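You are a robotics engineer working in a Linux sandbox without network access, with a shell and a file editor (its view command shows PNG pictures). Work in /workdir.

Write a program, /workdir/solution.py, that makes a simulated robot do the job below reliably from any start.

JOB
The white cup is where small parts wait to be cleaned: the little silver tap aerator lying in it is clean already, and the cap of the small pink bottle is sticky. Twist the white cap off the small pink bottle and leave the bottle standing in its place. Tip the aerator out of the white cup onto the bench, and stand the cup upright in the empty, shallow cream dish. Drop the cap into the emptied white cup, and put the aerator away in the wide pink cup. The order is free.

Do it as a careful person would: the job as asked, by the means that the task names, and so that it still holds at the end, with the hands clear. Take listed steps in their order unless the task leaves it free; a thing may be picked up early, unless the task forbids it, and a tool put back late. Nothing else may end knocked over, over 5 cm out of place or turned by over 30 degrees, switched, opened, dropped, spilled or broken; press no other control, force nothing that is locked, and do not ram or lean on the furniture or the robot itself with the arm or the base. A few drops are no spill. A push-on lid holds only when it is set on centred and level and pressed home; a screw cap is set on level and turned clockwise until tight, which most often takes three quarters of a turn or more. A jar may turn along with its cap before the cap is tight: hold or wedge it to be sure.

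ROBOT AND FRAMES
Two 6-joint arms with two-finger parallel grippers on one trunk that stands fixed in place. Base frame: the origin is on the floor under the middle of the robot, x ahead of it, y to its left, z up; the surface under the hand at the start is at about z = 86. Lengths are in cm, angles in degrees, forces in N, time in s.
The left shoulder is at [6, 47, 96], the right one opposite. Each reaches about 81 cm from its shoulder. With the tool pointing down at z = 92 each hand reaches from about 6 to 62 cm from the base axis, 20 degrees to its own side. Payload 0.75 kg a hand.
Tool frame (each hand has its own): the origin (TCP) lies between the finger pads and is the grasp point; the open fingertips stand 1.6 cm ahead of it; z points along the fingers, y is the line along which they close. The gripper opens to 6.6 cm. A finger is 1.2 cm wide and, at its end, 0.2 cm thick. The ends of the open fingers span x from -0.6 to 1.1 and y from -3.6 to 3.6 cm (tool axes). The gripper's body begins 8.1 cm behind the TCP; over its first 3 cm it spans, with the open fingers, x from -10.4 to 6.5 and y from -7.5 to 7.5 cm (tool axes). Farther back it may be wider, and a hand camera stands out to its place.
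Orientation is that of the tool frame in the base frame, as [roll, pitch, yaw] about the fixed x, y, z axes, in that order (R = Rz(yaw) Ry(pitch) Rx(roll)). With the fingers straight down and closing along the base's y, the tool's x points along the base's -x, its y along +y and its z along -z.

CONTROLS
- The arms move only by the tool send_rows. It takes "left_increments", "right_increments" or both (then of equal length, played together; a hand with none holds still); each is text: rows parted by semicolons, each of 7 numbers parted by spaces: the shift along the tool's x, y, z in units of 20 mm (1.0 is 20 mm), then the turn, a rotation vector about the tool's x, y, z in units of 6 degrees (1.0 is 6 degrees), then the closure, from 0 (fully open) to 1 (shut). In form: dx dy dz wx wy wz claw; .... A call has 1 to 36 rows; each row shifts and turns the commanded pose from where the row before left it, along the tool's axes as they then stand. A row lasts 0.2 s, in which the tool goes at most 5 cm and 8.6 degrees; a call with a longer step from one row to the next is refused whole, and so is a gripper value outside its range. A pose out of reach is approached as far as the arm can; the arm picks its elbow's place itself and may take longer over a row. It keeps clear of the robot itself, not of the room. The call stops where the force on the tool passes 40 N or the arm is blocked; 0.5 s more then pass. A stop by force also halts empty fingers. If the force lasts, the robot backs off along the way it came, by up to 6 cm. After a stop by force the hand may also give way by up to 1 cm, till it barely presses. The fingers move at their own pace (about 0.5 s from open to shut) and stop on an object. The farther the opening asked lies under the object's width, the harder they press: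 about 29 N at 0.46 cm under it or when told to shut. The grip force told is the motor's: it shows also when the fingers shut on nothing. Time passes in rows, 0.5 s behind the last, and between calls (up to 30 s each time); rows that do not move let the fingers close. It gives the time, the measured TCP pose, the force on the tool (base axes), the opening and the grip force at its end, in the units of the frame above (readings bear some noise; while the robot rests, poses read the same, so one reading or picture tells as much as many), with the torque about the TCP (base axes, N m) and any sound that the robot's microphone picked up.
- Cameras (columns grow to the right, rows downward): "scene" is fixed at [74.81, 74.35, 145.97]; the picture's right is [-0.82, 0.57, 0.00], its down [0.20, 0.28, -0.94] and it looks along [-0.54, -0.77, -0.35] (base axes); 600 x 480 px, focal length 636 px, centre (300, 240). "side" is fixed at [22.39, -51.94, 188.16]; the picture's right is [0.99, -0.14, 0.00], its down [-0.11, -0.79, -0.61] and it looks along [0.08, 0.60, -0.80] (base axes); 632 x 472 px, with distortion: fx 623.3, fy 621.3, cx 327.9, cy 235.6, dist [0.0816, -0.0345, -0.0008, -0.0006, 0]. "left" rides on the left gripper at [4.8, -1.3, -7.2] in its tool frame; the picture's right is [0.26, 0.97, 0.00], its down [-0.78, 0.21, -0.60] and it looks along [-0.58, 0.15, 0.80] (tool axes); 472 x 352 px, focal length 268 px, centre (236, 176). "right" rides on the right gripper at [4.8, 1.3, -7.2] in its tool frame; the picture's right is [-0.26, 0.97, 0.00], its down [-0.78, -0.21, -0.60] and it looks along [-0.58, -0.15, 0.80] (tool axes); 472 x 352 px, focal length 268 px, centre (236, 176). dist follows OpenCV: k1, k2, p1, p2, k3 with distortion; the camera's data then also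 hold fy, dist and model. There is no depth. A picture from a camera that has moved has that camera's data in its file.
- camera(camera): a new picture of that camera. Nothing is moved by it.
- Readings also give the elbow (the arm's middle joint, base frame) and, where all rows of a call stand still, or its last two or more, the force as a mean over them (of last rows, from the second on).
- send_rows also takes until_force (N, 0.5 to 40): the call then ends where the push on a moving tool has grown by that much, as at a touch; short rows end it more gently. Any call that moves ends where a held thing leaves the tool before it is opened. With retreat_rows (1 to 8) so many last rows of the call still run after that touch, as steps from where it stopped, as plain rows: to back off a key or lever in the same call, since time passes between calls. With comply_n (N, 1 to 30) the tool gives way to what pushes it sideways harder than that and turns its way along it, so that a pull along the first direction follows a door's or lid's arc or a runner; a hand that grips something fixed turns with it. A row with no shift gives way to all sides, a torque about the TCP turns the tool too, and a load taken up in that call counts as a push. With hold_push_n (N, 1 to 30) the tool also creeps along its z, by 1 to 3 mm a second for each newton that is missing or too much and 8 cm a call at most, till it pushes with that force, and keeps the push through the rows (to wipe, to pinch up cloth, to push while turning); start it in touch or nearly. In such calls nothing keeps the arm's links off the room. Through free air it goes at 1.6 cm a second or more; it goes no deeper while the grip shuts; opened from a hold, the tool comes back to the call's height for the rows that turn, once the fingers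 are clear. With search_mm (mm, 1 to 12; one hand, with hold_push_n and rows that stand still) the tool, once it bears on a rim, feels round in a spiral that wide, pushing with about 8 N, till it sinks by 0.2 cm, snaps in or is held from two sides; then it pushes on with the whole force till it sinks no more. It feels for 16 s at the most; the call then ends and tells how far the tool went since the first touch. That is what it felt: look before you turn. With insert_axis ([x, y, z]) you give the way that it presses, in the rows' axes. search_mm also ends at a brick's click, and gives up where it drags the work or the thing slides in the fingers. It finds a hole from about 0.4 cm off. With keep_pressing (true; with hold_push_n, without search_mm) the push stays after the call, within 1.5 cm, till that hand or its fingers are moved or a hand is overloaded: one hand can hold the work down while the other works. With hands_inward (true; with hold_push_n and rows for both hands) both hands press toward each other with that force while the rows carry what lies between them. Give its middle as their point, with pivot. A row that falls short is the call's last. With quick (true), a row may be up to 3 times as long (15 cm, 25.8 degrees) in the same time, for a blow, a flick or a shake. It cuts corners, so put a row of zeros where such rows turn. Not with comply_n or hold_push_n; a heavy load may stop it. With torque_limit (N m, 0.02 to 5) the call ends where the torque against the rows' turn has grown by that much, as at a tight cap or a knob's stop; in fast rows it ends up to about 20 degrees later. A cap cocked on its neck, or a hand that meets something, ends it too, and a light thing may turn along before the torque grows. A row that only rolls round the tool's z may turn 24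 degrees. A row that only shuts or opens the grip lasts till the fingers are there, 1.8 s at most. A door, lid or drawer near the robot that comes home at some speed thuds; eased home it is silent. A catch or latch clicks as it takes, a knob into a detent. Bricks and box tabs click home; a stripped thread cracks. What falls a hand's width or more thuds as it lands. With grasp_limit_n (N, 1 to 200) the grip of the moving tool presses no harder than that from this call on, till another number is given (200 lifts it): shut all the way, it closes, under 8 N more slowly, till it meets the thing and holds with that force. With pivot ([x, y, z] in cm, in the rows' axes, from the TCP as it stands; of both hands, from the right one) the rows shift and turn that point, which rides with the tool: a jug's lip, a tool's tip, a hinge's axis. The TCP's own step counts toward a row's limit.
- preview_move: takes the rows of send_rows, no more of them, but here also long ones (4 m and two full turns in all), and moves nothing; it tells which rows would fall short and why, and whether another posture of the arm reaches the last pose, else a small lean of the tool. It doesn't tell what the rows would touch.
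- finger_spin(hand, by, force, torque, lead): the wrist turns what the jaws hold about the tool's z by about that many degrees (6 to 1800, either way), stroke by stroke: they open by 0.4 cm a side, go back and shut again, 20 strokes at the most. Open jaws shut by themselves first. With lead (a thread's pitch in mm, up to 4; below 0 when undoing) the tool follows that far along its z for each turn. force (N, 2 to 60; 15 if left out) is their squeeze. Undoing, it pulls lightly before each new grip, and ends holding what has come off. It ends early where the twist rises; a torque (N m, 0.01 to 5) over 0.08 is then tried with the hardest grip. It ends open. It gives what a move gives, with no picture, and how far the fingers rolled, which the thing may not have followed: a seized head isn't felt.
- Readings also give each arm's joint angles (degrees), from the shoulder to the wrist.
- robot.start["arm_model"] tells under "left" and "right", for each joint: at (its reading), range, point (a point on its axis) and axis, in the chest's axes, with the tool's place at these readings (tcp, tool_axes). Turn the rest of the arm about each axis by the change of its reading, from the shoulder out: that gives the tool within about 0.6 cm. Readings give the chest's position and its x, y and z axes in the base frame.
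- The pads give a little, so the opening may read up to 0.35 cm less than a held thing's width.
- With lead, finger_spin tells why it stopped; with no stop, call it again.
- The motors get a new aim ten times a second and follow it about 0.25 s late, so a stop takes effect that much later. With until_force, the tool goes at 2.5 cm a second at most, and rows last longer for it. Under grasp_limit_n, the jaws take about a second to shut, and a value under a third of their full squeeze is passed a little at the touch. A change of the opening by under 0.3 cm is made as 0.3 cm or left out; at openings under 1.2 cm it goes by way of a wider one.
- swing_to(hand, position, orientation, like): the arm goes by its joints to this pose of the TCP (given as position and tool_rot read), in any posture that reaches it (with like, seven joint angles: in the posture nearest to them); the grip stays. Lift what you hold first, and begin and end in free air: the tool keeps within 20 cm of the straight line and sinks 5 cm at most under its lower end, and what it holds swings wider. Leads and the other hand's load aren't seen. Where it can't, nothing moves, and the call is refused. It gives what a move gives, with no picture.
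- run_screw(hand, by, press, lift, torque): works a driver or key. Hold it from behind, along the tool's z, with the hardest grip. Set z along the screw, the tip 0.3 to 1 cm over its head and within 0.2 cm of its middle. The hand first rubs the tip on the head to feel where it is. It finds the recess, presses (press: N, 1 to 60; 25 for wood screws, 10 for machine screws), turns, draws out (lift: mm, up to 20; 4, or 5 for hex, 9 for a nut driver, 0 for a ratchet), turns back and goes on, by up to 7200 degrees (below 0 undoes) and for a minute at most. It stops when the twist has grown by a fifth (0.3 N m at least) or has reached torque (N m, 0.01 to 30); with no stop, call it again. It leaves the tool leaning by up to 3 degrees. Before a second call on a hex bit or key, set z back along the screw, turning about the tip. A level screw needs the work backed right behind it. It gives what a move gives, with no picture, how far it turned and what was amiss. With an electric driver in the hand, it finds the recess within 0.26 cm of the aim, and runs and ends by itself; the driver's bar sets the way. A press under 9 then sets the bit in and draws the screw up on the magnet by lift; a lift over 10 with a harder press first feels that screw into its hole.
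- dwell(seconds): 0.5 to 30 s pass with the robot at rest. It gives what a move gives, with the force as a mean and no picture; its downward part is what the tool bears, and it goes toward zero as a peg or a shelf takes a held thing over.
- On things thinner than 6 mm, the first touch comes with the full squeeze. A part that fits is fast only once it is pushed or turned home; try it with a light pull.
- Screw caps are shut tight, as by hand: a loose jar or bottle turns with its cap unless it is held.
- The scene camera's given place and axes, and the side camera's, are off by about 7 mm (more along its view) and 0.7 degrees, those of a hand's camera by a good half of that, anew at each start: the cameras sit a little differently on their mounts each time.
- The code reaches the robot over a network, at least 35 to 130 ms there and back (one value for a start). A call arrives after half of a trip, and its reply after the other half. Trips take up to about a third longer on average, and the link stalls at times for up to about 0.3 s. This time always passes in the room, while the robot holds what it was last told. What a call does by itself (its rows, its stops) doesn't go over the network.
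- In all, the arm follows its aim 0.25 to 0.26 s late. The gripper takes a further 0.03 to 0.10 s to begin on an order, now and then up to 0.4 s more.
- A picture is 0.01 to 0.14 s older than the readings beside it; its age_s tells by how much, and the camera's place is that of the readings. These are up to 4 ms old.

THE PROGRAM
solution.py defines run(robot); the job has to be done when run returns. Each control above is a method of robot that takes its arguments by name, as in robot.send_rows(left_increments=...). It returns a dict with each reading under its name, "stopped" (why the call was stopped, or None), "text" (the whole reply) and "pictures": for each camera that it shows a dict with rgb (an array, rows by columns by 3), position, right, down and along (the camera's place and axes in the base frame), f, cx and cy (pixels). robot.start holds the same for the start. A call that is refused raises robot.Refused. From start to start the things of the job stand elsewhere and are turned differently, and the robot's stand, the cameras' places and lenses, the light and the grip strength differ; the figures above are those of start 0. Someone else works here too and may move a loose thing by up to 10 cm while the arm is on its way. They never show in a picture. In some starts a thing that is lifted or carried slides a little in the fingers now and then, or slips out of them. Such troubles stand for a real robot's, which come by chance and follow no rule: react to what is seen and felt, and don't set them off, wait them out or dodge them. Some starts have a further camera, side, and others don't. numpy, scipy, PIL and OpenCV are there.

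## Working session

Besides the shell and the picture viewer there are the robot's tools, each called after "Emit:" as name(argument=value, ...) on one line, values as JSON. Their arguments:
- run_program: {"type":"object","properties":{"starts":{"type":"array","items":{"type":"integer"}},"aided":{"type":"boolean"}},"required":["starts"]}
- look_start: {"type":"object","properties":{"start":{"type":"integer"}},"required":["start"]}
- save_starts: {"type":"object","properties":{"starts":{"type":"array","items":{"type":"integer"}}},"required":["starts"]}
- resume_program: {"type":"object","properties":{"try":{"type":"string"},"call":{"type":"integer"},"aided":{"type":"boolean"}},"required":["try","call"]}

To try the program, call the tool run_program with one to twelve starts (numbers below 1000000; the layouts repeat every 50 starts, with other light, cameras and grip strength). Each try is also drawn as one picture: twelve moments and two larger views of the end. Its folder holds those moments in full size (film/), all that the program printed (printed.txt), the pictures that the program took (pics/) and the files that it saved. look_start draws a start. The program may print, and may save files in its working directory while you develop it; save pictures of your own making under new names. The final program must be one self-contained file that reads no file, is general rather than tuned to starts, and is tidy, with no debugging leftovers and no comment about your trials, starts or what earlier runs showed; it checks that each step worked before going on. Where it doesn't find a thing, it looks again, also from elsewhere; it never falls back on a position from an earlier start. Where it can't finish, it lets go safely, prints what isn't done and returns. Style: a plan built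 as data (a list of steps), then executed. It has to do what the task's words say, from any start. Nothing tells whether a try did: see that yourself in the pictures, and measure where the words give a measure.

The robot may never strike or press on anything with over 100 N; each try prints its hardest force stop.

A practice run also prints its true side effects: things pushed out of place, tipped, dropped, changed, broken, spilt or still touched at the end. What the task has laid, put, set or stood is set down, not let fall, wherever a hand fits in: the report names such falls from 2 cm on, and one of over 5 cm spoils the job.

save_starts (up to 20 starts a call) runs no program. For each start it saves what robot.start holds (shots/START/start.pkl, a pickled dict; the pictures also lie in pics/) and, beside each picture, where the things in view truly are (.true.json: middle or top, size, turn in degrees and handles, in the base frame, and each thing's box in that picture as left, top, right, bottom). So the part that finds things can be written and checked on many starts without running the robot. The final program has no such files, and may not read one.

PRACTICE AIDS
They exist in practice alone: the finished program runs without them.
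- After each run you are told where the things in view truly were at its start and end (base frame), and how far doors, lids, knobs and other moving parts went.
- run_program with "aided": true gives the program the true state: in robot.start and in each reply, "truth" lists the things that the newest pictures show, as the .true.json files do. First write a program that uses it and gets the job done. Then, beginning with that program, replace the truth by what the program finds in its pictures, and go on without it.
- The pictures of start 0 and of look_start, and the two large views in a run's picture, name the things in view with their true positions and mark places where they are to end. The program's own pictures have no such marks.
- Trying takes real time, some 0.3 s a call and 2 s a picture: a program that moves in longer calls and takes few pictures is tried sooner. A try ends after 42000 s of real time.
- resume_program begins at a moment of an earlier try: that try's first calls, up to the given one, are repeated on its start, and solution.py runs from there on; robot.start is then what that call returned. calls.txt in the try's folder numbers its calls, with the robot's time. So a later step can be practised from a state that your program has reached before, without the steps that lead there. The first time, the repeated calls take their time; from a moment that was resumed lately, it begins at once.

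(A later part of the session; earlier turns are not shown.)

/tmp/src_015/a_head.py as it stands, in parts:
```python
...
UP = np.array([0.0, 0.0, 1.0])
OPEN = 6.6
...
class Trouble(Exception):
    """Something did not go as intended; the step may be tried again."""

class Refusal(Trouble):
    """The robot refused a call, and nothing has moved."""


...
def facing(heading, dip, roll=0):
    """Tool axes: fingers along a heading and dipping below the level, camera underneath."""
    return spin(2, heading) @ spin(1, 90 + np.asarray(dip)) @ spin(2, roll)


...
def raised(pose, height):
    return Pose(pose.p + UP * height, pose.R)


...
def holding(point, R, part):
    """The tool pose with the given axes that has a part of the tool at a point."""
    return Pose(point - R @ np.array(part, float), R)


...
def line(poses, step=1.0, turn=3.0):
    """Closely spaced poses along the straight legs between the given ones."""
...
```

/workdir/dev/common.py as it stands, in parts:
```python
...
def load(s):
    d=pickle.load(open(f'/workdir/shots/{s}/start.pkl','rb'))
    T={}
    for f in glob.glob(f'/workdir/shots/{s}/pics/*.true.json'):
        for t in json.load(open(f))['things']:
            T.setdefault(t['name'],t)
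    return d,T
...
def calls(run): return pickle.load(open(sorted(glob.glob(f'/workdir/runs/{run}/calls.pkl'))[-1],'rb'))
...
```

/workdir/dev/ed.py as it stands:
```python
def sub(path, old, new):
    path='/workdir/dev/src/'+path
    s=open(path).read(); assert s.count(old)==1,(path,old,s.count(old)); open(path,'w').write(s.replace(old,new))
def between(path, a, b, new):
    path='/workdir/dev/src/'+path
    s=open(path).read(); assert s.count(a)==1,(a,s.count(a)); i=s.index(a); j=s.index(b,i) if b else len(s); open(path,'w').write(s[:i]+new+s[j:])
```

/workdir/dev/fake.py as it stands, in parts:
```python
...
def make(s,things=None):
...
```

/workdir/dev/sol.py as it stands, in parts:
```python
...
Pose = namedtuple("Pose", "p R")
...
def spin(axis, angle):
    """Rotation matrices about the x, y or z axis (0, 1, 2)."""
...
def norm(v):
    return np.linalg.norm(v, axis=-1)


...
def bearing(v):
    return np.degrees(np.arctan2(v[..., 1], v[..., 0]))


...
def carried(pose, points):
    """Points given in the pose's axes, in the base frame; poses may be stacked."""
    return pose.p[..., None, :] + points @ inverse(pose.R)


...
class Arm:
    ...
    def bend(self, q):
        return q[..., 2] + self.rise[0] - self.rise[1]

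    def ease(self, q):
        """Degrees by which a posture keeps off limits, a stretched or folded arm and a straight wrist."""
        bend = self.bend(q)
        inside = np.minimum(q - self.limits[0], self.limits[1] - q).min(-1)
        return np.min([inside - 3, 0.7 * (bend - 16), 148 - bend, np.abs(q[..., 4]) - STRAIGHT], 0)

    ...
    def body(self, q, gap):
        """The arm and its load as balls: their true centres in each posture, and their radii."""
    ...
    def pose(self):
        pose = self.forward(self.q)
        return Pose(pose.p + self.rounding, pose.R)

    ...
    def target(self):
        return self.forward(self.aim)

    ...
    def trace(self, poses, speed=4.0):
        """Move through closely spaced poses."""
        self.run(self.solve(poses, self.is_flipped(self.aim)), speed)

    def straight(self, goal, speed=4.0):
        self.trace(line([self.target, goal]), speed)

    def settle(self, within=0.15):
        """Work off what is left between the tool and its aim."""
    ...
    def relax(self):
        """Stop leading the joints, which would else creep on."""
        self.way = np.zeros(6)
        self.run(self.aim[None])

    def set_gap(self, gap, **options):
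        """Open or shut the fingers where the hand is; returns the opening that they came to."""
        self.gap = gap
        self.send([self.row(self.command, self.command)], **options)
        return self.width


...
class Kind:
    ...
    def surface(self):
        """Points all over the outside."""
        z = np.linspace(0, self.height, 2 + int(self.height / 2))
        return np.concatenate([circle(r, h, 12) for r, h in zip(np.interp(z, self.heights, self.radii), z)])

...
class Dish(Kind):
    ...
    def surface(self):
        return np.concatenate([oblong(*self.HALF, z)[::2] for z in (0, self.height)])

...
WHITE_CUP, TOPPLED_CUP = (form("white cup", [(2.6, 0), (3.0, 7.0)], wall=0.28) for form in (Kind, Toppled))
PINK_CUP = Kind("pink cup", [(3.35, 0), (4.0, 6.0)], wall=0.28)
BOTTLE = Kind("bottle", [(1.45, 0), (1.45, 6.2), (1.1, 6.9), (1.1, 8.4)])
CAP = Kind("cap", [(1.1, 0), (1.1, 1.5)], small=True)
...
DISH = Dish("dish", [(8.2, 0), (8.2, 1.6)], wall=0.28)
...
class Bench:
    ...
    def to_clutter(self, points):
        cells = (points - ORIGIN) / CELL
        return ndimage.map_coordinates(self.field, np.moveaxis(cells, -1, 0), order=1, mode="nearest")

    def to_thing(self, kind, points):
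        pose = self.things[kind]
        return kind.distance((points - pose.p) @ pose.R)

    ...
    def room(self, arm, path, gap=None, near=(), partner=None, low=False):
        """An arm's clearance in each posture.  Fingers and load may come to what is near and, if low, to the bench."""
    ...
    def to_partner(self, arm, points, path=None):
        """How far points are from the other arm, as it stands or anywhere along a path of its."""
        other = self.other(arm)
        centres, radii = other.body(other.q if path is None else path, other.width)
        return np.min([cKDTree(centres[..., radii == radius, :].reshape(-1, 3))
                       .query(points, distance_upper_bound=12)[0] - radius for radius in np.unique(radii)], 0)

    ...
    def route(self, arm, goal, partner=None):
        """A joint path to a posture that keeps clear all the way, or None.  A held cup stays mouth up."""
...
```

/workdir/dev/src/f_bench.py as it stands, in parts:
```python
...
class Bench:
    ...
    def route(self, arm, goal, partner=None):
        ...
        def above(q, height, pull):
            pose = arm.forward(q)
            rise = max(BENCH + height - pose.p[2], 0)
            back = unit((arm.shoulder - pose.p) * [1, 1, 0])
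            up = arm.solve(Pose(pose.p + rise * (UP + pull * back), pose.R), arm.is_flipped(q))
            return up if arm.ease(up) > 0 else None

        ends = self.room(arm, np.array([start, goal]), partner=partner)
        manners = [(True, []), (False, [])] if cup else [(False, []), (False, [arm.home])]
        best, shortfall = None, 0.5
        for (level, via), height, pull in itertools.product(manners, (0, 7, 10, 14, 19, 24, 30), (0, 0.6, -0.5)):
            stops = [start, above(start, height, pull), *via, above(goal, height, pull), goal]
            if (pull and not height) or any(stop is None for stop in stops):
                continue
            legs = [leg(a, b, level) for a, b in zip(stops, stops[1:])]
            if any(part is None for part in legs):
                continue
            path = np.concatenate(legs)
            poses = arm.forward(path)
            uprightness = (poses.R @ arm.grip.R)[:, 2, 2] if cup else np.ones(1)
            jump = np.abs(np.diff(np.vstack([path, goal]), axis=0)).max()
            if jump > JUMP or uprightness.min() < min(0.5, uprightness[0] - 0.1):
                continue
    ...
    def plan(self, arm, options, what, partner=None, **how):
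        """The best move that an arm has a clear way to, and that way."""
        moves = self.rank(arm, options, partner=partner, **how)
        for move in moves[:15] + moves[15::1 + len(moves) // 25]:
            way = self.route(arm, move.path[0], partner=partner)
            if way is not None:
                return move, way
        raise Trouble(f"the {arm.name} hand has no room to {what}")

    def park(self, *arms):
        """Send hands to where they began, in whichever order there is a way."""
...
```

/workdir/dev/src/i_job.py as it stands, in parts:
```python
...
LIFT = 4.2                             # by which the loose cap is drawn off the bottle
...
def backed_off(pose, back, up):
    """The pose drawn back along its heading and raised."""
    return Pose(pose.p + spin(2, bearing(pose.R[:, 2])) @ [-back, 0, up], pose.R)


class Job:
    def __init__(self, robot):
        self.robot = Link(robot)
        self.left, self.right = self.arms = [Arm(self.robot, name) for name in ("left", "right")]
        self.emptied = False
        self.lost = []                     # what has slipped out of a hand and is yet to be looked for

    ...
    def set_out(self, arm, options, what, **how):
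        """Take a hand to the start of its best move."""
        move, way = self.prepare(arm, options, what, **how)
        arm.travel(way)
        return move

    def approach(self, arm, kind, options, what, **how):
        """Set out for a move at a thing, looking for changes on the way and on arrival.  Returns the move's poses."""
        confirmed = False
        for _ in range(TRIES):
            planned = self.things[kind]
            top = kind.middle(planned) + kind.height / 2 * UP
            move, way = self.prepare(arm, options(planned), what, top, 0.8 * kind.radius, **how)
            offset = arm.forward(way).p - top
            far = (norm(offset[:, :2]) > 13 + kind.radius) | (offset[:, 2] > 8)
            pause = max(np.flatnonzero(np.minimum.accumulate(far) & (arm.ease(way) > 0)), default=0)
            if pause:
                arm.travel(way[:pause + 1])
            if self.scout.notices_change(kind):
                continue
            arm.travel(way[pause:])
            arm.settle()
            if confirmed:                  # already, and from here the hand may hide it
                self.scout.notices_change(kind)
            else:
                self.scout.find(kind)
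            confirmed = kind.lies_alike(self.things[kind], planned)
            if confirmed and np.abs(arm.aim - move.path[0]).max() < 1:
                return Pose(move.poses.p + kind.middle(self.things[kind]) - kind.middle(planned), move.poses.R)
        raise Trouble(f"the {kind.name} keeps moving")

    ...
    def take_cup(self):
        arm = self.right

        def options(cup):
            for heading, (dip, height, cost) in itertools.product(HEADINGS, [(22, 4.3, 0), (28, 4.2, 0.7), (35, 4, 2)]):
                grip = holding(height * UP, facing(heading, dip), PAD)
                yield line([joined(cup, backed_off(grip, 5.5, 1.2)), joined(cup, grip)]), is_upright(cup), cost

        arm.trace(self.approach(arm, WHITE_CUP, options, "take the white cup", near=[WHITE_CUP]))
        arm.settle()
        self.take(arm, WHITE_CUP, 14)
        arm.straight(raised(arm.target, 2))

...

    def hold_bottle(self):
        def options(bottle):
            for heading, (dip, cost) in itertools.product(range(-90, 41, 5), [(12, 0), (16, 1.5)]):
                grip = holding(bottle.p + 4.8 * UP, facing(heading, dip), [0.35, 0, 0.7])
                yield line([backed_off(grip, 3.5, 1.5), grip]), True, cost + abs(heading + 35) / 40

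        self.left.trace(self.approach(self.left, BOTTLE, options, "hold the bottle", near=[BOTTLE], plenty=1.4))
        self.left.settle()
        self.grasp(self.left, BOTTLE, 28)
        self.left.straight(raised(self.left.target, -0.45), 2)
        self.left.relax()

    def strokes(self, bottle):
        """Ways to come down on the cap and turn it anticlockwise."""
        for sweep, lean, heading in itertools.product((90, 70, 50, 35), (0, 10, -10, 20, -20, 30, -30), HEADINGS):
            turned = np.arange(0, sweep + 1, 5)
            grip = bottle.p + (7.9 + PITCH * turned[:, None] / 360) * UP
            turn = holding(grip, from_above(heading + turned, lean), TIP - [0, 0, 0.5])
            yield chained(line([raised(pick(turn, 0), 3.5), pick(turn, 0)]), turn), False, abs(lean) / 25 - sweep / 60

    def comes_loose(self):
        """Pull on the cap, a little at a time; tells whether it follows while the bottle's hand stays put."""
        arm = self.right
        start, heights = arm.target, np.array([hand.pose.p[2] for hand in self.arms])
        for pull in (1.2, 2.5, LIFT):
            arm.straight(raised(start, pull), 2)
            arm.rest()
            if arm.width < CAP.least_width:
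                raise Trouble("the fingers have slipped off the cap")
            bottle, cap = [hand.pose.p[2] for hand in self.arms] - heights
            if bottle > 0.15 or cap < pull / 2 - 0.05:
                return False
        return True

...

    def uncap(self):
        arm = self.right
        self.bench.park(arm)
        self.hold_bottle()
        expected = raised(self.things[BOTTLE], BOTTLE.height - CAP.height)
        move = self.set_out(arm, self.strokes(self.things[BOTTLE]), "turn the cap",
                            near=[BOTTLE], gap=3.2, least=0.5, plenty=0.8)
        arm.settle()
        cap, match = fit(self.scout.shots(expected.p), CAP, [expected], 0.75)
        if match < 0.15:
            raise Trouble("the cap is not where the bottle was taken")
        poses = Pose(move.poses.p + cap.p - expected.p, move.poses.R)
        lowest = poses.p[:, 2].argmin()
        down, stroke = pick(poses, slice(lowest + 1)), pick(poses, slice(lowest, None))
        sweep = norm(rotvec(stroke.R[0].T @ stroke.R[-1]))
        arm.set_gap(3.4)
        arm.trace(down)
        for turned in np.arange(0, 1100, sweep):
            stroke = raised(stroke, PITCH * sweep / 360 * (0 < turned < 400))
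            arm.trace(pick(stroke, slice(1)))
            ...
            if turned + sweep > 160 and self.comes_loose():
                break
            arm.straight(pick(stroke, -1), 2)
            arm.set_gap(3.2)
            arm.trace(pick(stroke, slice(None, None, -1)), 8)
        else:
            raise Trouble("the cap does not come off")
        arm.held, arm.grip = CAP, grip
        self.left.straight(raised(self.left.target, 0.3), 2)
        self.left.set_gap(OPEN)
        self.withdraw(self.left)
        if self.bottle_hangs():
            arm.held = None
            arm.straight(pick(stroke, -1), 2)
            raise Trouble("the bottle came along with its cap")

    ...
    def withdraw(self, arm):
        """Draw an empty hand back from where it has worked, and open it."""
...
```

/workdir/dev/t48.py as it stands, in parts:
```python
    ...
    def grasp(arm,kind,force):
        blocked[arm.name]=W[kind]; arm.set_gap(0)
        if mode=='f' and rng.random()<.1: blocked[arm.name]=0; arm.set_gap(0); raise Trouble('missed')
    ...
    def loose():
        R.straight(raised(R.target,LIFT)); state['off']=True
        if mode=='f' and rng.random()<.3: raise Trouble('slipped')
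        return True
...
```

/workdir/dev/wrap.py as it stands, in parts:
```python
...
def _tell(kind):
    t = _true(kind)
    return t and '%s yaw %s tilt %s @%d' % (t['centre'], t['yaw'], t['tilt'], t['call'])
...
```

```bash
cd /workdir/dev; cat src/g_eyes.py src/h_scout.py; cat wrap.py; cat show.sh
```

```text
# ----------------------------------------------------------------------------- looking

# Where each hand goes to photograph the bench: x, y to its own side, z, heading inward, dip, roll.
SURVEY = [(22, 27, 114, 5, 88, 0), (30, 9, 115, 65, 88, 0), (24, 36, 113, 85, 65, 0), (44, 36, 117, 85, 80, 0),
          (52, 20, 116, 30, 35, -150), (36, 20, 124, 40, 60, -165), (52, 35, 118, 10, 68, 110),
          (47, 12, 121, 40, 55, 165)]


def survey_postures(arm):
    side = np.sign(arm.shoulder[1])
    return [arm.solve(Pose(np.array([x, side * y, z]), facing(-side * heading, dip, -side * roll)), False)
            for x, y, z, heading, dip, roll in SURVEY]


class Eyes:
    """The cameras.  Setting them up surveys the bench and calibrates the arms."""

    def __init__(self, robot, arms):
        self.robot, self.arms = robot, arms
        self.fixed = {}                  # the poses of the fixed cameras that could be tied in
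        self.colours = {}                # how each camera renders the bench
        self.lenses = {}                 # an earlier view of each camera
        shots = []
        for arm in arms:
            for k, q in enumerate(survey_postures(arm)):
                if k == 0:
                    arm.swing(q)
                else:
                    arm.run(np.linspace(arm.aim, q, 20), 20)
                arm.rest()
                picture = self.picture(arm.name)
                shots.append((arm.name, picture, View(picture, None, arm), self.stances()))
            arm.mount = fit_mount(arm, [picture for name, picture, _, _ in shots if name == arm.name])
            arm.run(np.linspace(arm.aim, arm.home, 20), 20)
        arms[-1].rest()
        for name in sorted({"scene", "side"} & set(robot.start["pictures"])):
            picture = self.picture(name)
            shots.append((name, picture, View(picture, camera_pose(picture)), self.stances()))
        calibration = Calibration(arms)
        for _, _, view, _ in shots:
            view.given = view.pose
            view.pose = calibration.expected(view)
            calibration.add(view, list(calibration.views), 6)
        calibration.solve([20, 10, 5, 3, 2, 1, 1, 1])
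        self.edge = np.percentile(calibration.spots[:, 0], 1)
        self.survey = []
        for (name, _, view, stances), support in zip(shots, calibration.support):
            if name not in self.colours:
                self.colours[name] = bench_colour([shot[2] for shot in shots if shot[0] == name])
            if view.arm or (support > 60 and self.colours[name] is not None):
                self.survey.append(develop(view, self.colours[name], stances))
                self.lenses[name] = view
                if not view.arm:
                    self.fixed[name] = view.pose

    def picture(self, name):
        return self.robot.camera(camera=name)["pictures"][name]

    def stances(self):
        return [(arm, arm.q, arm.width) for arm in self.arms]

    def shoot(self, name):
        arm = next((arm for arm in self.arms if arm.name == name), None)
        view = View(self.picture(name), self.fixed.get(name), arm)
        if arm:
            view.pose = Calibration.expected(view)
        return develop(view, self.colours[name], self.stances())

HEADINGS = range(-180, 180, 10)
VANTAGES = [(50, 0), (62, 0), (75, 0), (88, 0), (100, 0), (108, 0),          # dip, roll
            (25, 160), (25, -160), (45, 160), (45, -160), (62, 165), (62, -165), (76, 165), (76, -165)]

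# The score from which a thing is believed to be in a new place; less will do to confirm an old one.
SURE = {WHITE_CUP: 0.75, TOPPLED_CUP: 1.1, PINK_CUP: 0.75, BOTTLE: 0.72, DISH: 0.68, AERATOR: 0.72, CAP: 0.72}


class Scout:
    """Finds things, and keeps the bench's record of them up to date."""

    def __init__(self, robot, arms):
        self.arms = arms
        self.eyes = Eyes(robot, arms)
        self.things = {}
        self.views = self.eyes.survey        # in which a thing was last found
        self.missed = Counter()              # searches in vain since then
        scores = {}
        for kind in (DISH, WHITE_CUP, PINK_CUP, BOTTLE):
            self.things[kind], scores[kind] = self.locate(kind, self.eyes.survey, AREA)
        heights = clutter_heights(self.eyes.survey, self.eyes.edge, self.things)
        self.bench = Bench(arms, heights, self.eyes.edge, self.things)
        self.before = [self.bench.bare(view, None) for view in self.eyes.survey]     # the bench's own specks
        for kind, score in scores.items():
            if score < SURE[kind]:
                self.find(kind)

    def idle(self):
        return [arm for arm in self.arms if arm.gap == OPEN]

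    def floor(self, kind, spot):
        """The height that a thing rests at on a spot."""
        return BENCH + FLOOR * (kind is not DISH and DISH.covers(self.things[DISH], spot))

    def vacant(self, kind, spots):
        """Whether spots are not taken by something else."""
        free = np.ones(spots.shape[:-1], bool)
        for other, pose in self.things.items():
            if kind is not DISH and other not in (kind, DISH):
                free &= norm((spots - other.middle(pose))[..., :2]) > other.radii[0]
        reach = np.min([norm(spots - arm.shoulder) for arm in self.arms], 0)
        return free & (spots[..., 0] > self.eyes.edge) & (reach < (66 if kind.small else 80))

    def locate(self, kind, views, area, form=None):
        """The pose within an area that the views bear out best, and its score.  Its form may be an unusual one."""
        form = form or kind
        if kind.small:
            views = [self.bench.bare(view, kind) for view in views]
        middle = np.append(np.mean(area, 1), BENCH)
        floor = self.floor(kind, middle) if kind is WHITE_CUP and kind in self.things else BENCH
        found = [(Pose(middle, np.eye(3)), 0)]
        for spot, turn, strength in candidates(views, form, area, floor, lambda spots: self.vacant(kind, spots), 5):
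            spot = np.append(spot[:2], self.floor(kind, spot))
            seeing = [view for view in views if look_up(view, "ridge", spot + kind.surface())[1].mean() > 0.2]
            pose, match = fit(seeing, kind, form.stances(spot, turn), 0.75 if form is kind else 1.5)
            if kind.small:
                strength -= max(speck_scores(self.before, kind, spot[None])[0][0] - 0.15, 0)
            found.append((pose, strength + match))
        return max(found, key=lambda one: one[1])

    def watch(self, arm, point, radius, coming=None, besides=(), steepness=0):
        """Put a hand where its camera sees what is around a point.

        It keeps clear of the other arm's coming postures, the first of which is the one to see past."""
        sight = unit(arm.mount.R @ np.array([0, -0.4, 1]))
        targets = point + circle(radius, 0.5, 8)

        def options():
            for heading, (dip, roll), far in itertools.product(HEADINGS, VANTAGES, (18, 26, 34, 42, 50, 58)):
                pose = holding(point, facing(heading, dip, roll), arm.mount.p + far * sight)
                back = -pose.R @ sight
                fresh = all(back @ unit(eye - point) < 0.85 for eye in besides)
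                if fresh and back[2] > steepness and far > 15 + 2 * radius and arm.ease(arm.solve(pose, False)) > 0:
                    rays = np.linspace(targets, point + far * back, 30)[1:]
                    clear = np.minimum(self.bench.to_clutter(rays),
                                       self.bench.to_partner(arm, rays, None if coming is None else coming[0]))
                    seen = (clear.min(0) > 0.5).mean()
                    if seen > 0.3:
                        yield pick(pose, None), False, far / 20 + 2 * (1 - back[2]) - 4 * seen

        return self.shift(arm, options(), coming)

    def step_aside(self, arm, point):
        """Take a loaded hand up and away from a point that it may hide."""
        def options():
            for turn, rise in itertools.product((-40, -25, 0, 25, 40), (4, 10, 16)):
                swivel = spin(2, turn)
                place = arm.shoulder + swivel @ (arm.target.p - arm.shoulder) + rise * UP
                yield (pick(Pose(place, swivel @ arm.target.R), None), arm.is_flipped(arm.aim),
                       -min(norm(place - point), 25) / 5)

        return norm(arm.target.p - point) < 20 and self.shift(arm, options())

    def shift(self, arm, options, coming=None):
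        """Take a hand to the best of some poses in free air; tells whether there was a way."""
        for move in self.bench.rank(arm, options, least=3, plenty=5, partner=coming)[:15]:
            way = self.bench.route(arm, move.path[0])
            if way is not None:
                arm.travel(way)
                return True
        return False

    def shots(self, point):
        """New pictures from the cameras that have a point in view."""
        self.arms[0].rest()
        views = []
        for name, lens in self.eyes.lenses.items():
            pose = joined(lens.arm.pose, lens.arm.mount) if lens.arm else lens.pose
            there = joined(lens.pose, joined(reverse(pose), Pose(point, pose.R))).p
            if lens.project(there)[1] and unit(pose.p - point)[2] > 0.25:
                views.append(self.eyes.shoot(name))
        return views

    def looks(self, point, reach):
        """Ever more views with the area to search: from where the hands are, from elsewhere, and of the whole bench."""
        views = self.shots(point)
        yield views, around(point, reach)
        if any(self.step_aside(arm, point) for arm in self.arms if arm.held):
            views = self.shots(point)
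            yield views, around(point, reach)
        for arm in 2 * self.idle():
            if self.watch(arm, point, reach / 2, besides=[view.pose.p for view in views if view.arm]):
                views = views + self.shots(point)
                yield views, around(point, reach)
        views = []
        for arm in self.idle():
            for q in survey_postures(arm):
                way = self.bench.route(arm, q) if self.bench.room(arm, q[None])[0] > 3 else None
                if way is not None:
                    arm.travel(way)
                    arm.rest()
                    views.append(self.eyes.shoot(arm.name))
            self.bench.park(arm)
        yield views + [self.eyes.shoot(name) for name in self.eyes.fixed], AREA

    def find(self, kind, reach=12):
        """Where a thing is now.  After two searches in vain it gets no more than a look."""
        last = self.things[kind]
        looks = self.looks(kind.middle(last), reach)
        for views, area in itertools.islice(looks, 1 if self.missed[kind] > 1 else None):
            for form in (kind, TOPPLED_CUP) if kind is WHITE_CUP else (kind,):
                pose, score = self.locate(kind, views, area, form)
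                if score > SURE[form] * (0.65 if kind.lies_alike(pose, last) else 1):
                    self.things[kind], self.views, self.missed[kind] = pose, views, 0
                    return pose
        self.missed[kind] += 1
        raise Trouble(f"the {kind.name} is nowhere to be seen")

    def notices_change(self, target):
        """Glance toward a thing; note, and tell, if it or a large one is plainly somewhere else."""
        views, changed = self.shots(self.things[target].p), False
        for kind, last in self.things.items():
            if kind is target or not kind.small:
                pose, score = self.locate(kind, views, around(last.p, 12))
                if score > SURE[kind] and norm(kind.middle(pose) - kind.middle(last)) > 1.5:
                    self.things[kind], changed = pose, True
        return changed

    def looks_into(self, cup):
        """Views of a cup's floor from above, each with the cup's pose in it."""
        pose = self.things[cup]
        idle = sorted(self.idle(), key=lambda arm: norm(arm.shoulder - pose.p))
        for steepness, arm in itertools.product((0.99, 0.975, 0.95), idle):
            self.bench.park(*(other for other in idle if other is not arm))
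            if self.watch(arm, pose.p + cup.height * UP, 1, steepness=steepness):
                arm.rest()
                view = self.eyes.shoot(arm.name)
                seen, match = fit([view], cup, [pose], 0.6)
                if match > 0.25:
                    yield view, seen

    def sees_inside(self, cup):
        """Whether something shows on a cup's floor, at the first look or the second."""
        return any(floor_detail(view, cup, pose) > 0.06 for view, pose in itertools.islice(self.looks_into(cup), 2))




# ---- development wrapper
import pickle as _pk, sys as _sys, time as _time, traceback as _tb, functools as _ft
np.set_printoptions(precision=2, suppress=True, linewidth=200, legacy='1.25')
_REPLAY = globals().get('_REPLAY')
_TRUE = {}
_NAMES = {'white cup': 'rinsing cup', 'pink cup': 'mixing cup', 'bottle': 'mini rose water bottle', 'dish': 'trinket dish',
          'cap': 'mini rose water bottle cap', 'aerator': 'tap aerator'}
def _true(kind): return _TRUE.get(_NAMES[kind.name])
def _tell(kind):
    t = _true(kind)
    return t and '%s yaw %s tilt %s @%d' % (t['centre'], t['yaw'], t['tilt'], t['call'])
_LAYOUTS = {(50.9, -10.9): 0, (51.3, -16.4): 1, (53.5, -13.2): 2, (52.4, -15.3): 3, (60.9, -10.3): 4, (54.0, -11.0): 5, (60.3, -20.2): 6, (60.2, -16.0): 7, (53.1, -22.9): 8, (52.7, -20.6): 9, (62.4, -18.5): 10, (48.3, -14.9): 11, (56.9, -17.0): 12, (60.0, -18.5): 13, (56.2, -21.4): 14, (56.4, -20.4): 15, (45.3, -17.3): 16, (50.8, -16.3): 17, (57.6, -7.9): 18, (46.2, -10.0): 19}
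_ALL = globals().get('_FAULTS', {}); _FAULTS = {}     # phase: test(load pose) -> drop what is held
_PHASE = ['']; _JOB = []
def _faulty(s, name, kw):
    test = _FAULTS.get(_PHASE[0])
    if name != 'send_rows' or not test: return
    for arm in _JOB[0].arms:
        key = arm.name + '_increments'
        if key in kw and arm.held:
            rows = kw[key].split(';'); pose = arm.read_pose
            for i, row in enumerate(rows):
                v = np.array(row.split(), float); pose = Pose(pose.p + pose.R @ v[:3] * 2, pose.R @ rot(v[3:6] * 6))
                if test(joined(pose, arm.grip)):
                    del _FAULTS[_PHASE[0]]; print('FAULT: dropping', arm.held.name, 'at', joined(pose, arm.grip).p)
                    s._r.send_rows(**{key: ';'.join(rows[:i + 1])}); s._r.send_rows(**{key: '0 0 0 0 0 0 0'}); s._r.dwell(seconds=1)
                    r = dict(s._r.send_rows(**{key: '0 0 0 0 0 0 1'})); r['stopped'] = 'injected drop'; return r
class _Proxy:
    def __init__(s, robot):
        s._r = robot; s.start = dict(robot.start)
        _FAULTS.update(*[_ALL.get(_LAYOUTS.get(tuple(t['centre'][:2])), {}) for t in s.start.get('truth', []) if t['name'] == 'trinket dish'])
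        if 'noside' in _FAULTS: s.start['pictures'] = {k: v for k, v in s.start['pictures'].items() if k != 'side'}
        s.Refused = robot.Refused; s.calls = []; s.old = []
        if _REPLAY:
            s.start, old = _pk.load(open('/workdir/runs/%s/calls.pkl' % _REPLAY[0], 'rb')); s.old = old[:_REPLAY[1]]
        for t in s.start.get('truth', []): _TRUE[t['name']] = dict(t, call=0)
    def __getattr__(s, name):
        f = getattr(s._r, name)
        def call(**kw):
            k = len(s.calls)
            if k < len(s.old):
                assert s.old[k][0] == name, ('replay diverged', k, s.old[k][0], name)
                r = s.old[k][2]
            else:
                try: r = _faulty(s, name, kw) or f(**kw)
                except s.Refused as e: r = {'refused': str(e)}
            r = dict(r); r['truth'] = [t for t in r.get('truth', []) if t['name'] in _NAMES.values()]
            s.calls.append((name, kw, r))
            for t in r['truth']: _TRUE[t['name']] = dict(t, call=k + 1)
            if r.get('stopped') or r.get('sound') or 'refused' in r: print('!!', name, r.get('stopped'), r.get('sound'), r.get('refused'), '|', r.get('text', '')[:200].replace(chr(10), ' '))
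            if 'refused' in r: raise s.Refused(r['refused'])
            return r
        return call
class _Tee:
    def __init__(s, proxy): s.f = open('out.txt', 'w'); s.p = proxy; s.new = True
    def write(s, t):
        if s.new and t.strip(): s.f.write('[%d] ' % len(s.p.calls))
        s.f.write(t); s.f.flush(); s.new = t.endswith('\n')
    def flush(s): pass
def _trace(cls, name, after=None, before=None):
    f = getattr(cls, name, None)
    if f is None: return
    @_ft.wraps(f)
    def g(*a, **k):
        if before: print(before(*a, **k))
        r = f(*a, **k)
        if after:
            t = after(r, *a, **k)
            if t: print(t)
        return r
    setattr(cls, name, g)
def _phase(name, more=''):
    _PHASE[0] = name
    return '== %s %s' % (name, more)
def _err(kind, pose):
    t = _true(kind)
    return t and '%s tilt %s @%d' % (kind.middle(pose) - t['centre'], t['tilt'], t['call'])
for _n in ('take_cup', 'tip_out', 'stand_cup', 'set_down', 'uncap', 'hold_bottle', 'recover'):
    _trace(Job, _n, before=lambda *a, _n=_n, **k: _phase(_n))
_trace(Job, 'pick_up', before=lambda j, arm, kind: _phase('pick_up', arm.name + ' ' + kind.name))
_trace(Job, 'put_in', before=lambda j, arm, cup: _phase('put_in ' + cup.name, arm.name))
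_trace(Job, 'survey', before=lambda j: _JOB.append(j) or 'faults %s' % list(_FAULTS))
_trace(Job, 'tipping', before=lambda *a: _phase('tipping'))
_trace(Scout, 'notices_change', lambda r, s, k: '  glance %s %s' % (k.name, r))
_trace(Job, 'grasp', lambda r, j, arm, kind, force: ' grasp %s %s miss %s' % (arm.width, arm.reading[arm.name + '_grasp_force'], arm.pose.p - arm.target.p))
_trace(Job, 'let_go', before=lambda j, arm, gap: ' let go %s at %s w %s' % (arm.held.name, arm.held.middle(joined(arm.pose, arm.grip)), arm.width))
_trace(Bench, 'plan', lambda r, b, arm, o, what, **k: ' plan %s: %s room %.1f q %s at %s' % (arm.name, what, r[0].room, r[0].path[-1].round(), r[0].poses.p[-1].round(1)))
_trace(Scout, 'locate', lambda r, s, kind, views, *a, **k: '  locate %s %d views %s %s err %s' % (kind.name, len(views), r[0].p, np.round(r[1:], 2), _err(kind, r[0])))
for _n in ('is_tipped_out', 'stands_in_dish', 'lies_in', 'is_uncapped'):
    _trace(Job, _n, lambda r, *a, _n=_n: '-- %s %s %s' % (_n, [k.name for k in a[1:2]], r))
_trace(Job, 'comes_loose', lambda r, j: '  loose %s %s cap %s bottle %s' % (r, j.right.width, _tell(CAP), _tell(BOTTLE)))
_detail = floor_detail
def floor_detail(view, cup, pose):
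    r = _detail(view, cup, pose); print('  look_into %s %.3f' % (cup.name, r))
    return r
_trace(Scout, 'step_aside', lambda r, s, arm, p: '  step_aside %s %s' % (arm.name, r))
PLAN[:] = [s._replace(action=getattr(Job, s.action.__name__), check=getattr(Job, s.check.__name__)) for s in PLAN]
_init = Trouble.__init__
def _shout(s, *a): _init(s, *a); print('TROUBLE', *a)
Trouble.__init__ = _shout
_inner = run
def run(robot):
    p = _Proxy(robot); old = _sys.stdout; _sys.stdout = _Tee(p); t0 = _time.time()
    try:
        _inner(p)
    except Exception:
        print(_tb.format_exc())
    finally:
        print('END', *['%s %s;' % (k.name, _tell(k)) for k in (WHITE_CUP, CAP, AERATOR)])
        print('real', round(_time.time()-t0), 'cpu', round(_time.process_time()))
        _sys.stdout = old
        _pk.dump((p.start, p.calls), open('calls.pkl', 'wb'))
        old.write(''.join(l[:120] for l in open('out.txt').readlines()[-1:]))
#!/bin/bash
# show.sh RUN: the gist of each start's log
for d in /workdir/runs/$1_start*; do echo "## $(basename $d)"; grep -E 'TROUBLE|!!|Not done|Stopped|Traceback|Error|^\[[0-9]*\] -- .*(False|None)|END|real' $d/out.txt | cut -c1-${2:-220}; done
```

```bash
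cd /workdir/dev; cat /tmp/m2.txt | tail -2; cat > t49.py <<'E'
import pickle,glob,numpy as np,os
for d in sorted(glob.glob('/workdir/runs/01[0-5]_start*')):
    try: start,calls=pickle.load(open(d+'/calls.pkl','rb'))
    except Exception as e: print(d,'no'); continue
    last={t['name']:np.array(t['centre']) for t in start.get('truth',[])}
    out=[]
    for k,(n,kw,r) in enumerate(calls):
        for t in r.get('truth',[]):
            c=np.array(t['centre']); nm=t['name']
            if nm in('mixing cup','trinket dish','mini rose water bottle','rinsing cup') and nm in last and np.linalg.norm(c-last[nm])>1.5:
                if nm!='rinsing cup' or (abs(c[2]-89.5)<0.1 and abs(last[nm][2]-89.5)<.1): out.append('%s@%d %s>%s'%(nm[-6:],k,last[nm][:2],c[:2]))
            last[nm]=c
    print(os.path.basename(d),'side' in start['pictures'],'; '.join(out)[:200])
E
python3 t49.py
```

```text
7 ok  pink cup [40. 25.]>[43. 20.] | n 1 t 29
7 ok  bottle [40. -5.]>[38. -9.] | n 1 t 23Traceback (most recent call last):
  File "/workdir/dev/t49.py", line 5, in <module>
    last={t['name']:np.array(t['centre']) for t in start.get('truth',[])}
                             ~^^^^^^^^^^
KeyError: 'centre'
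```

```bash
cd /workdir/dev; sed -i "s/for t in start.get('truth',\[\])}/for t in start.get('truth',[]) if 'centre' in t}/" t49.py; python3 t49.py
```

```text
010_start0 True 
010_start51 True 
010_start54 True 
011_start0 True 
011_start2 True 
011_start5 True 
011_start54 True 
011_start56 True 
011_start7 True 
012_start10 True 
012_start11 True 
012_start12 True 
012_start13 True 
012_start14 True 
012_start15 True 
012_start16 True 
012_start17 True 
012_start18 True 
012_start19 True 
012_start8 True 
012_start9 True 
014_start50 False 
014_start53 False 
014_start58 True 
014_start59 True 
014_start61 True 
014_start68 False 
015_start50 False 
015_start53 False 
015_start58 True t dish@146 [ 53.1 -22.9]>[ 50.5 -18.6]
015_start59 True bottle@303 [ 40.  -10.3]>[ 40.  -10.4]; bottle@312 [ 40.1 -10.3]>[ 52.5 -27.8]; bottle@371 [ 52.7 -27.9]>[ 30.1 -46.7]; bottle@506 [ 29.5 -46.9]>[34.5 -1.6]; bottle@518 [34.4 -1.8]>[33.7  1.9]; bottle
015_start61 True 
015_start68 False 
```

```bash
cd /workdir/dev; cp -r src /tmp/src_ctx7a; cat > /tmp/e1.py <<'E'
import sys; sys.path.insert(0,'/workdir/dev')
from ed import *
sub('src/a_head.py','''class Refusal(Trouble):''','''class Cramped(Trouble):
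    """A hand has no room for a move."""


class Refusal(Trouble):''')
sub('src/f_bench.py','raise Trouble(f"the {arm.name} hand has no room to {what}")','raise Cramped(f"the {arm.name} hand has no room to {what}")')
sub('src/i_job.py','''        self.emptied = False
''','''        self.holder, self.turner = self.arms                # of the bottle and of its cap
        self.emptied = False
''')
between('src/i_job.py','    def hold_bottle(self):','    def strokes(self, bottle):','''    def hold_bottle(self):
        arm = self.holder

        def options(bottle):
            for heading, (dip, cost) in itertools.product(range(-90, 41, 5), [(12, 0), (16, 1.5)]):
                R = facing(heading * np.sign(arm.shoulder[1]), dip)
                grip = holding(bottle.p + 4.8 * UP, R, [0.35, 0, 0.7])
                yield line([backed_off(grip, 3.5, 1.5), grip]), True, cost + abs(heading + 35) / 40

        arm.trace(self.approach(arm, BOTTLE, options, "hold the bottle", near=[BOTTLE], plenty=1.4))
        arm.settle()
        self.grasp(arm, BOTTLE, 28)
        arm.straight(raised(arm.target, -0.45), 2)
        arm.relax()

''')
sub('src/i_job.py','''        arm = self.right
        start, heights = arm.target, np.array([hand.pose.p[2] for hand in self.arms])''','''        arm, hands = self.turner, (self.holder, self.turner)
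        start, heights = arm.target, np.array([hand.pose.p[2] for hand in hands])''')
sub('src/i_job.py','''[hand.pose.p[2] for hand in self.arms] - heights''','''[hand.pose.p[2] for hand in hands] - heights''')
between('src/i_job.py','    def uncap(self):','        arm.settle()\n        cap, match','''    def uncap(self):
        arm, holder = self.turner, self.holder
        self.bench.park(arm)
        try:
            self.hold_bottle()
            move = self.set_out(arm, self.strokes(self.things[BOTTLE]), "turn the cap",
                                near=[BOTTLE], gap=3.2, least=0.5, plenty=0.8)
        except Cramped:
            self.holder, self.turner = arm, holder
            raise
        expected = raised(self.things[BOTTLE], BOTTLE.height - CAP.height)
''')
sub('src/i_job.py','''        self.left.straight(raised(self.left.target, 0.3), 2)
        self.left.set_gap(OPEN)
        self.withdraw(self.left)''','''        holder.straight(raised(holder.target, 0.3), 2)
        holder.set_gap(OPEN)
        self.withdraw(holder)''')
sub('t48.py',"R.straight(raised(R.target,LIFT))","job.turner.straight(raised(job.turner.target,LIFT))")
sub('wrap.py',"j.right.width, _tell(CAP)","j.turner.width, _tell(CAP)")
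E
python3 /tmp/e1.py; grep -n "def between" -A8 ed.py; sed -n '/def uncap/,/def is_uncapped/p' src/i_job.py | head -24; ./build.sh; (timeout 500 python3 t48.py m 1 0 4 > /tmp/m1.txt 2>&1 &) ; timeout 500 python3 t48.py m 1 1 8 > /tmp/m2.txt 2>&1; sleep 25; cat /tmp/m1.txt /tmp/m2.txt | cut -c1-250
```

```text
4:def between(path, a, b, new):
5-    path='/workdir/dev/src/'+path
6-    s=open(path).read(); assert s.count(a)==1,(a,s.count(a)); i=s.index(a); j=s.index(b,i) if b else len(s); open(path,'w').write(s[:i]+new+s[j:])
    def uncap(self):
        arm = self.right
        self.bench.park(arm)
        self.hold_bottle()
        expected = raised(self.things[BOTTLE], BOTTLE.height - CAP.height)
        move = self.set_out(arm, self.strokes(self.things[BOTTLE]), "turn the cap",
                            near=[BOTTLE], gap=3.2, least=0.5, plenty=0.8)
        arm.settle()
        cap, match = fit(self.scout.shots(expected.p), CAP, [expected], 0.75)
        if match < 0.15:
            raise Trouble("the cap is not where the bottle was taken")
        poses = Pose(move.poses.p + cap.p - expected.p, move.poses.R)
        lowest = poses.p[:, 2].argmin()
        down, stroke = pick(poses, slice(lowest + 1)), pick(poses, slice(lowest, None))
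        sweep = norm(rotvec(stroke.R[0].T @ stroke.R[-1]))
        arm.set_gap(3.4)
        arm.trace(down)
        for turned in np.arange(0, 1100, sweep):
            stroke = raised(stroke, PITCH * sweep / 360 * (0 < turned < 400))
            arm.trace(pick(stroke, slice(1)))
            arm.settle()
            self.grasp(arm, CAP, 28)
            arm.trace(stroke, 5)
            grip = joined(reverse(arm.pose), raised(cap, PITCH * min(turned + sweep, 400) / 360))
0 ok  white cup [ 26. -11.]>[ 29. -17.] | n 1 t 22
0 UNDONE ['uncap', 'soak']  pink cup [33. 11.]>[31.  6.]; left NR hold bottle | n 13 t 20
0 UNDONE ['uncap', 'soak']  bottle [35.  0.]>[42.  7.]; left NR hold bottle | n 13 t 20
0 ok  dish [ 51. -11.]>[ 44. -12.] | n 1 t 24
4 ok  white cup [ 36. -10.]>[ 42. -13.] | n 1 t 21
4 ok  pink cup [44. 13.]>[48.  6.] | n 1 t 21
4 UNDONE ['uncap', 'soak']  bottle [40.  0.]>[39.  6.]; right NR turn cap | n 13 t 46
4 ok  dish [ 61. -10.]>[ 55. -11.] | n 1 t 22
1 ok  white cup [ 39. -34.]>[ 35. -27.] | n 1 t 22
1 UNDONE ['uncap', 'soak']  pink cup [36.  8.]>[29.  3.]; left NR hold bottle | n 13 t 18
1 ok  bottle [35. -5.]>[32. -9.] | n 1 t 27
1 ok  dish [ 51. -16.]>[ 46. -18.] | n 1 t 25
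8 ok  white cup [ 34. -31.]>[ 31. -37.] | n 1 t 26
8 UNDONE ['uncap', 'soak']  pink cup [45.  0.]>[38. -2.]; left NR hold bottle | n 13 t 16
8 UNDONE ['soak'] ['cap'] bottle [ 40. -10.]>[40. -5.]; a hand has no clear way back | n 186 t 247
8 ok  dish [ 53. -23.]>[ 58. -20.] | n 1 t 14Traceback (most recent call last):
  File "/tmp/e1.py", line 3, in <module>
    sub('src/a_head.py','''class Refusal(Trouble):''','''class Cramped(Trouble):
    ~~~^^^^^^^^^^^^^^^^^^^^^^^^^^^^^^^^^^^^^^^^^^^^^^^^^^^^^^^^^^^^^^^^^^^^^^^^^
        """A hand has no room for a move."""
        ^^^^^^^^^^^^^^^^^^^^^^^^^^^^^^^^^^^^
    
    
    
    
    class Refusal(Trouble):''')
    ^^^^^^^^^^^^^^^^^^^^^^^^^^^
  File "/workdir/dev/ed.py", line 3, in sub
    s=open(path).read(); assert s.count(old)==1,(path,old,s.count(old)); open(path,'w').write(s.replace(old,new))
      ~~~~^^^^^^
FileNotFoundError: [Errno 2] No such file or directory: '/workdir/dev/src/src/a_head.py'
```

```bash
cd /workdir/dev; diff -rq src /tmp/src_ctx7a && echo "src unchanged"; sed -i "s#'src/#'#g; s#sub('t48.py'#sub('../t48.py'#; s#sub('wrap.py'#sub('../wrap.py'#" /tmp/e1.py; python3 /tmp/e1.py && sed -n '/def uncap/,/def is_uncapped/p' src/i_job.py | head -16; ./build.sh; (timeout 500 python3 t48.py m 1 0 4 > /tmp/m1.txt 2>&1 &) ; timeout 500 python3 t48.py m 1 1 8 > /tmp/m2.txt 2>&1; cat /tmp/m1.txt /tmp/m2.txt | cut -c1-250
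```

```text
src unchanged
    def uncap(self):
        arm, holder = self.turner, self.holder
        self.bench.park(arm)
        try:
            self.hold_bottle()
            move = self.set_out(arm, self.strokes(self.things[BOTTLE]), "turn the cap",
                                near=[BOTTLE], gap=3.2, least=0.5, plenty=0.8)
        except Cramped:
            self.holder, self.turner = arm, holder
            raise
        expected = raised(self.things[BOTTLE], BOTTLE.height - CAP.height)
        arm.settle()
        cap, match = fit(self.scout.shots(expected.p), CAP, [expected], 0.75)
        if match < 0.15:
            raise Trouble("the cap is not where the bottle was taken")
        poses = Pose(move.poses.p + cap.p - expected.p, move.poses.R)
0 ok  white cup [ 26. -11.]>[ 29. -17.] | n 1 t 17
0 ok  pink cup [33. 11.]>[31.  6.]; left NR hold bottle | n 2 t 19
0 ok  bottle [35.  0.]>[42.  7.]; left NR hold bottle | n 2 t 20
0 ok  dish [ 51. -11.]>[ 44. -12.] | n 1 t 17
4 ok  white cup [ 36. -10.]>[ 42. -13.] | n 1 t 15
4 ok  pink cup [44. 13.]>[48.  6.] | n 1 t 14
4 ok  bottle [40.  0.]>[39.  6.]; right NR turn cap; a hand has no clear way back | n 3 t 22
4 ok  dish [ 61. -10.]>[ 55. -11.] | n 1 t 15
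1 ok  white cup [ 39. -34.]>[ 35. -27.] | n 1 t 17
1 ok  pink cup [36.  8.]>[29.  3.]; left NR hold bottle | n 2 t 17
1 ok  bottle [35. -5.]>[32. -9.] | n 1 t 17
1 ok  dish [ 51. -16.]>[ 46. -18.] | n 1 t 17
8 ok  white cup [ 34. -31.]>[ 31. -37.] | n 1 t 17
8 UNDONE ['uncap', 'soak']  pink cup [45.  0.]>[38. -2.]; left NR hold bottle; left NR turn cap | n 13 t 19
8 UNDONE ['soak'] ['cap'] bottle [ 40. -10.]>[40. -5.]; a hand has no clear way back | n 186 t 179
8 ok  dish [ 53. -23.]>[ 58. -20.] | n 1 t 16
```

```bash
cd /workdir/dev; cat fake.py | head -60; cat > t50.py <<'E'
from fake import *
import sol; sol.fit=lambda v,k,p,r:(p[0],1)
np.set_printoptions(precision=1,suppress=True,linewidth=200)
s=8; job,fr=make(s); L,R=job.arms; B=job.bench
rng=np.random.default_rng([1,s,2]); K=BOTTLE; KS=[WHITE_CUP,PINK_CUP,BOTTLE,DISH]
for _ in range(300):
    p=Pose(job.things[K].p+spin(2,rng.uniform(0,360))[:,0]*rng.uniform(4,10),job.things[K].R)
    pts=carried(p,K.surface())*[1,1,0]+[0,0,86.6]
    d=np.min([B.to_clutter(pts),pts[:,0]-B.edge]+[B.to_thing(k,pts) for k in KS if k is not K],0).min()
    if d>1.5: break
job.things[K]=p; print({k.name:v.p for k,v in job.things.items()})
job.things[WHITE_CUP]=Pose(job.things[DISH].p+[0,0,.4],np.eye(3))
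blocked={'left':2.9,'right':2.2}; fr.blocked=lambda a:blocked[a.name] if a.gap==0 else 0
job.scout.find=lambda k,*a:job.things[k]
def loose(): R.straight(raised(R.target,LIFT)); print('hold',L.aim,L.target.p,bearing(L.target.R[:,2])); return True
job.comes_loose=loose; job.bottle_hangs=lambda:False
job.uncap(); print('after',L.aim,L.target.p,'room',B.room(L,L.aim[None]),L.ease(L.aim),'R',R.aim,R.target.p, B.room(R,R.aim[None]))
print(B.route(L,L.home) is not None, B.route(R,R.home) is not None)
c,r=L.body(L.aim,L.width); print('clutter',(B.to_clutter(c)-r).min(),'bench',(c[:,2]-86-r).min(),[(k.name,(B.to_thing(k,c)-r).min()) for k in job.things],'partner',(B.to_partner(L,c)-r).min())
E
python3 t50.py
```

```text
"""kinematic stand-in: plans on the known layouts without the simulator"""
from off import *
import time
class FakeRobot:
    class Refused(Exception): pass
    def __init__(s,start):
        s.start=start; s.r=dict(start); s.r.pop('pictures'); s.arms={}; s.n=0; s.rows=0
    def set(s,name,q):
        a=s.arms[name]; p=a.chain(q)[2]; s.r=dict(s.r)
        s.r[name+'_joint angles']=np.insert(q,2,0); s.r[name+'_position']=p.p; s.r[name+'_tool_rot']=Rotation.from_matrix(p.R).as_euler('xyz',degrees=True); s.r['stopped']=None
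        return s.r
    def dwell(s,**k): s.r['stopped']=None; return s.r
    def swing_to(s,hand,**k): return s.set(hand,s.arms[hand].aim)
    def send_rows(s,**k):
        s.n+=1
        for n,a in s.arms.items():
            if n+'_increments' in k:
                s.rows+=k[n+'_increments'].count(';')+1
                s.set(n,a.aim); s.r[n+'_finger_gap']=max(a.gap,s.blocked(a))
        return s.r
    def blocked(s,a): return 0
def heights():
    if not os.path.exists('heights.pkl'):
        start,arms,cal=pickle.load(open('/tmp/cal3.pkl','rb'))
        views=[cal.views[2+13*a+k] for a in (0,1) for k in [0,2,3,4,7,8,9,11]]
        for v in views: v.cues['foreign']=cv2.dilate(v.cues['foreign'],np.ones((5,5)))
        T=truth(3); pickle.dump(clutter_heights(views,26,things_of(T)),open('heights.pkl','wb'))
    return pickle.load(open('heights.pkl','rb'))
NAMES={WHITE_CUP:'rinsing cup',PINK_CUP:'mixing cup',BOTTLE:'mini rose water bottle',DISH:'trinket dish'}
def things_of(T): return {k:Pose(np.array(T[n]['centre'][:2]+[86.]),spin(2,T[n]['yaw'] if k is DISH else 0)) for k,n in NAMES.items()}
def make(s,things=None):
    start,T=load(s); fr=FakeRobot(start); job=Job(fr); fr.arms={a.name:a for a in job.arms}
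    for a in job.arms:
        sg=np.sign(a.shoulder[1]); R=np.array([[.26*sg,.97,0],[-.78,.21*sg,-.6],[-.58,.15*sg,.8]]).T
        a.mount=Pose(np.array([4.8,-1.3*sg,-7.2]),rot(rotvec(R)))
    things=things or things_of(T); b=things_of(T)[BOTTLE].p
    H=ndimage.shift(heights(),((b[0]-40)/CELL,(b[1]+5)/CELL),order=0,mode='nearest')
    job.bench=Bench(job.arms,H,b[0]-14,things); job.things=things
    job.scout=Scout.__new__(Scout); job.scout.arms=job.arms; job.scout.things=things; job.scout.shots=lambda p:[]; job.scout.notices_change=lambda k:False; job.scout.bench=job.bench; job.scout.find=lambda kind,*a,**k:things[kind]
    return job,fr
{'white cup': array([ 33.6, -31.2,  86. ]), 'pink cup': array([44.8,  0. , 86. ]), 'bottle': array([40.4, -5.1, 86. ]), 'dish': array([ 53.1, -22.9,  86. ])}
hold [ 75.1  66.2  35.9 105.7 -86.8 -78.4] [39.8 -5.2 90.9] 14.999999999999998
after [ 79.7  65.6  33.7 106.6 -91.9 -79.7] [35.2 -6.5 92.6] room [2.8] 1.3677740780379821 R [ 50.7  44.3  34.1   0.  101.6  -9.3] [40.6 -4.7 99.3] [2.9]
False True
clutter 16.11302032470703 bench 2.467986379798222 [('white cup', np.float64(17.503674903444303)), ('pink cup', np.float64(5.439737484502413)), ('bottle', np.float64(3.65481603361609)), ('dish', np.float64(13.096866620462874))] partner 6.203142376711721
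```

```bash
cd /workdir/dev; cat > /tmp/e2.py <<'E'
import sys; sys.path.insert(0,'/workdir/dev')
from ed import *
sub('f_bench.py','''            return up if arm.ease(up) > 0 else None
''','''            return up if arm.ease(up) > 0 else q - [0, rise, 0, 0, 0, 0]      # else by the shoulder alone
''')
sub('f_bench.py','''            stops = [start, above(start, height, pull), *via, above(goal, height, pull), goal]
            if (pull and not height) or any(stop is None for stop in stops):
                continue
''','''            if pull and not height:
                continue
            stops = [start, above(start, height, pull), *via, above(goal, height, pull), goal]
''')
E
python3 /tmp/e2.py; ./build.sh; python3 t50.py | tail -2; (timeout 520 python3 t48.py m 2 8 9 10 11 12 13 > /tmp/m1.txt 2>&1 &) ; timeout 520 python3 t48.py m 2 14 15 16 17 18 19 > /tmp/m2.txt 2>&1; sleep 20; cat /tmp/m1.txt /tmp/m2.txt | wc -l; cat /tmp/m1.txt /tmp/m2.txt | grep -v '| n 1 t' | cut -c1-250
```

```text
False True
clutter 16.11302032470703 bench 2.467986379798222 [('white cup', np.float64(17.503674903444303)), ('pink cup', np.float64(5.439737484502413)), ('bottle', np.float64(3.65481603361609)), ('dish', np.float64(13.096866620462874))] partner 6.203142376711721
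48
10 UNDONE ['uncap', 'soak']  pink cup [38.  3.]>[32. -3.]; left NR hold bottle; left NR turn cap | n 13 t 19
10 ok  bottle [ 40. -10.]>[43. -6.]; left NR hold bottle | n 2 t 16
```

```bash
cd /workdir/dev; cat >> t50.py <<'E'
print('limits',L.limits)
for rise in (0,10,20,30):
    up=L.aim-[0,rise,0,0,0,0]
    path=np.concatenate([np.linspace(L.aim,up,8),np.linspace(up,L.home,40)])
    c,r=L.body(path,L.width)
    print(rise,'room',B.room(L,path).min(),B.room(L,path).argmin(),'partner',(B.to_partner(L,c)-r).min(),'bend',L.bend(path).min(),L.bend(path[[0,-1]]))
E
python3 t50.py | tail -6
```

```text
limits [[-175. -104.    2. -175. -105. -175.]
 [ 175.   70.  178.  175.  126.  175.]]
0 room -5.710905253196314 17 partner -5.710905253196314 bend 22.480402590706277 [22.5 79.6]
10 room -4.183224481924168 16 partner -4.183224481924168 bend 22.480402590706277 [22.5 79.6]
20 room -2.960911045479151 10 partner -2.960911045479151 bend 22.480402590706277 [22.5 79.6]
30 room -0.9225342598945544 6 partner -0.9225342598945544 bend 22.480402590706277 [22.5 79.6]
```

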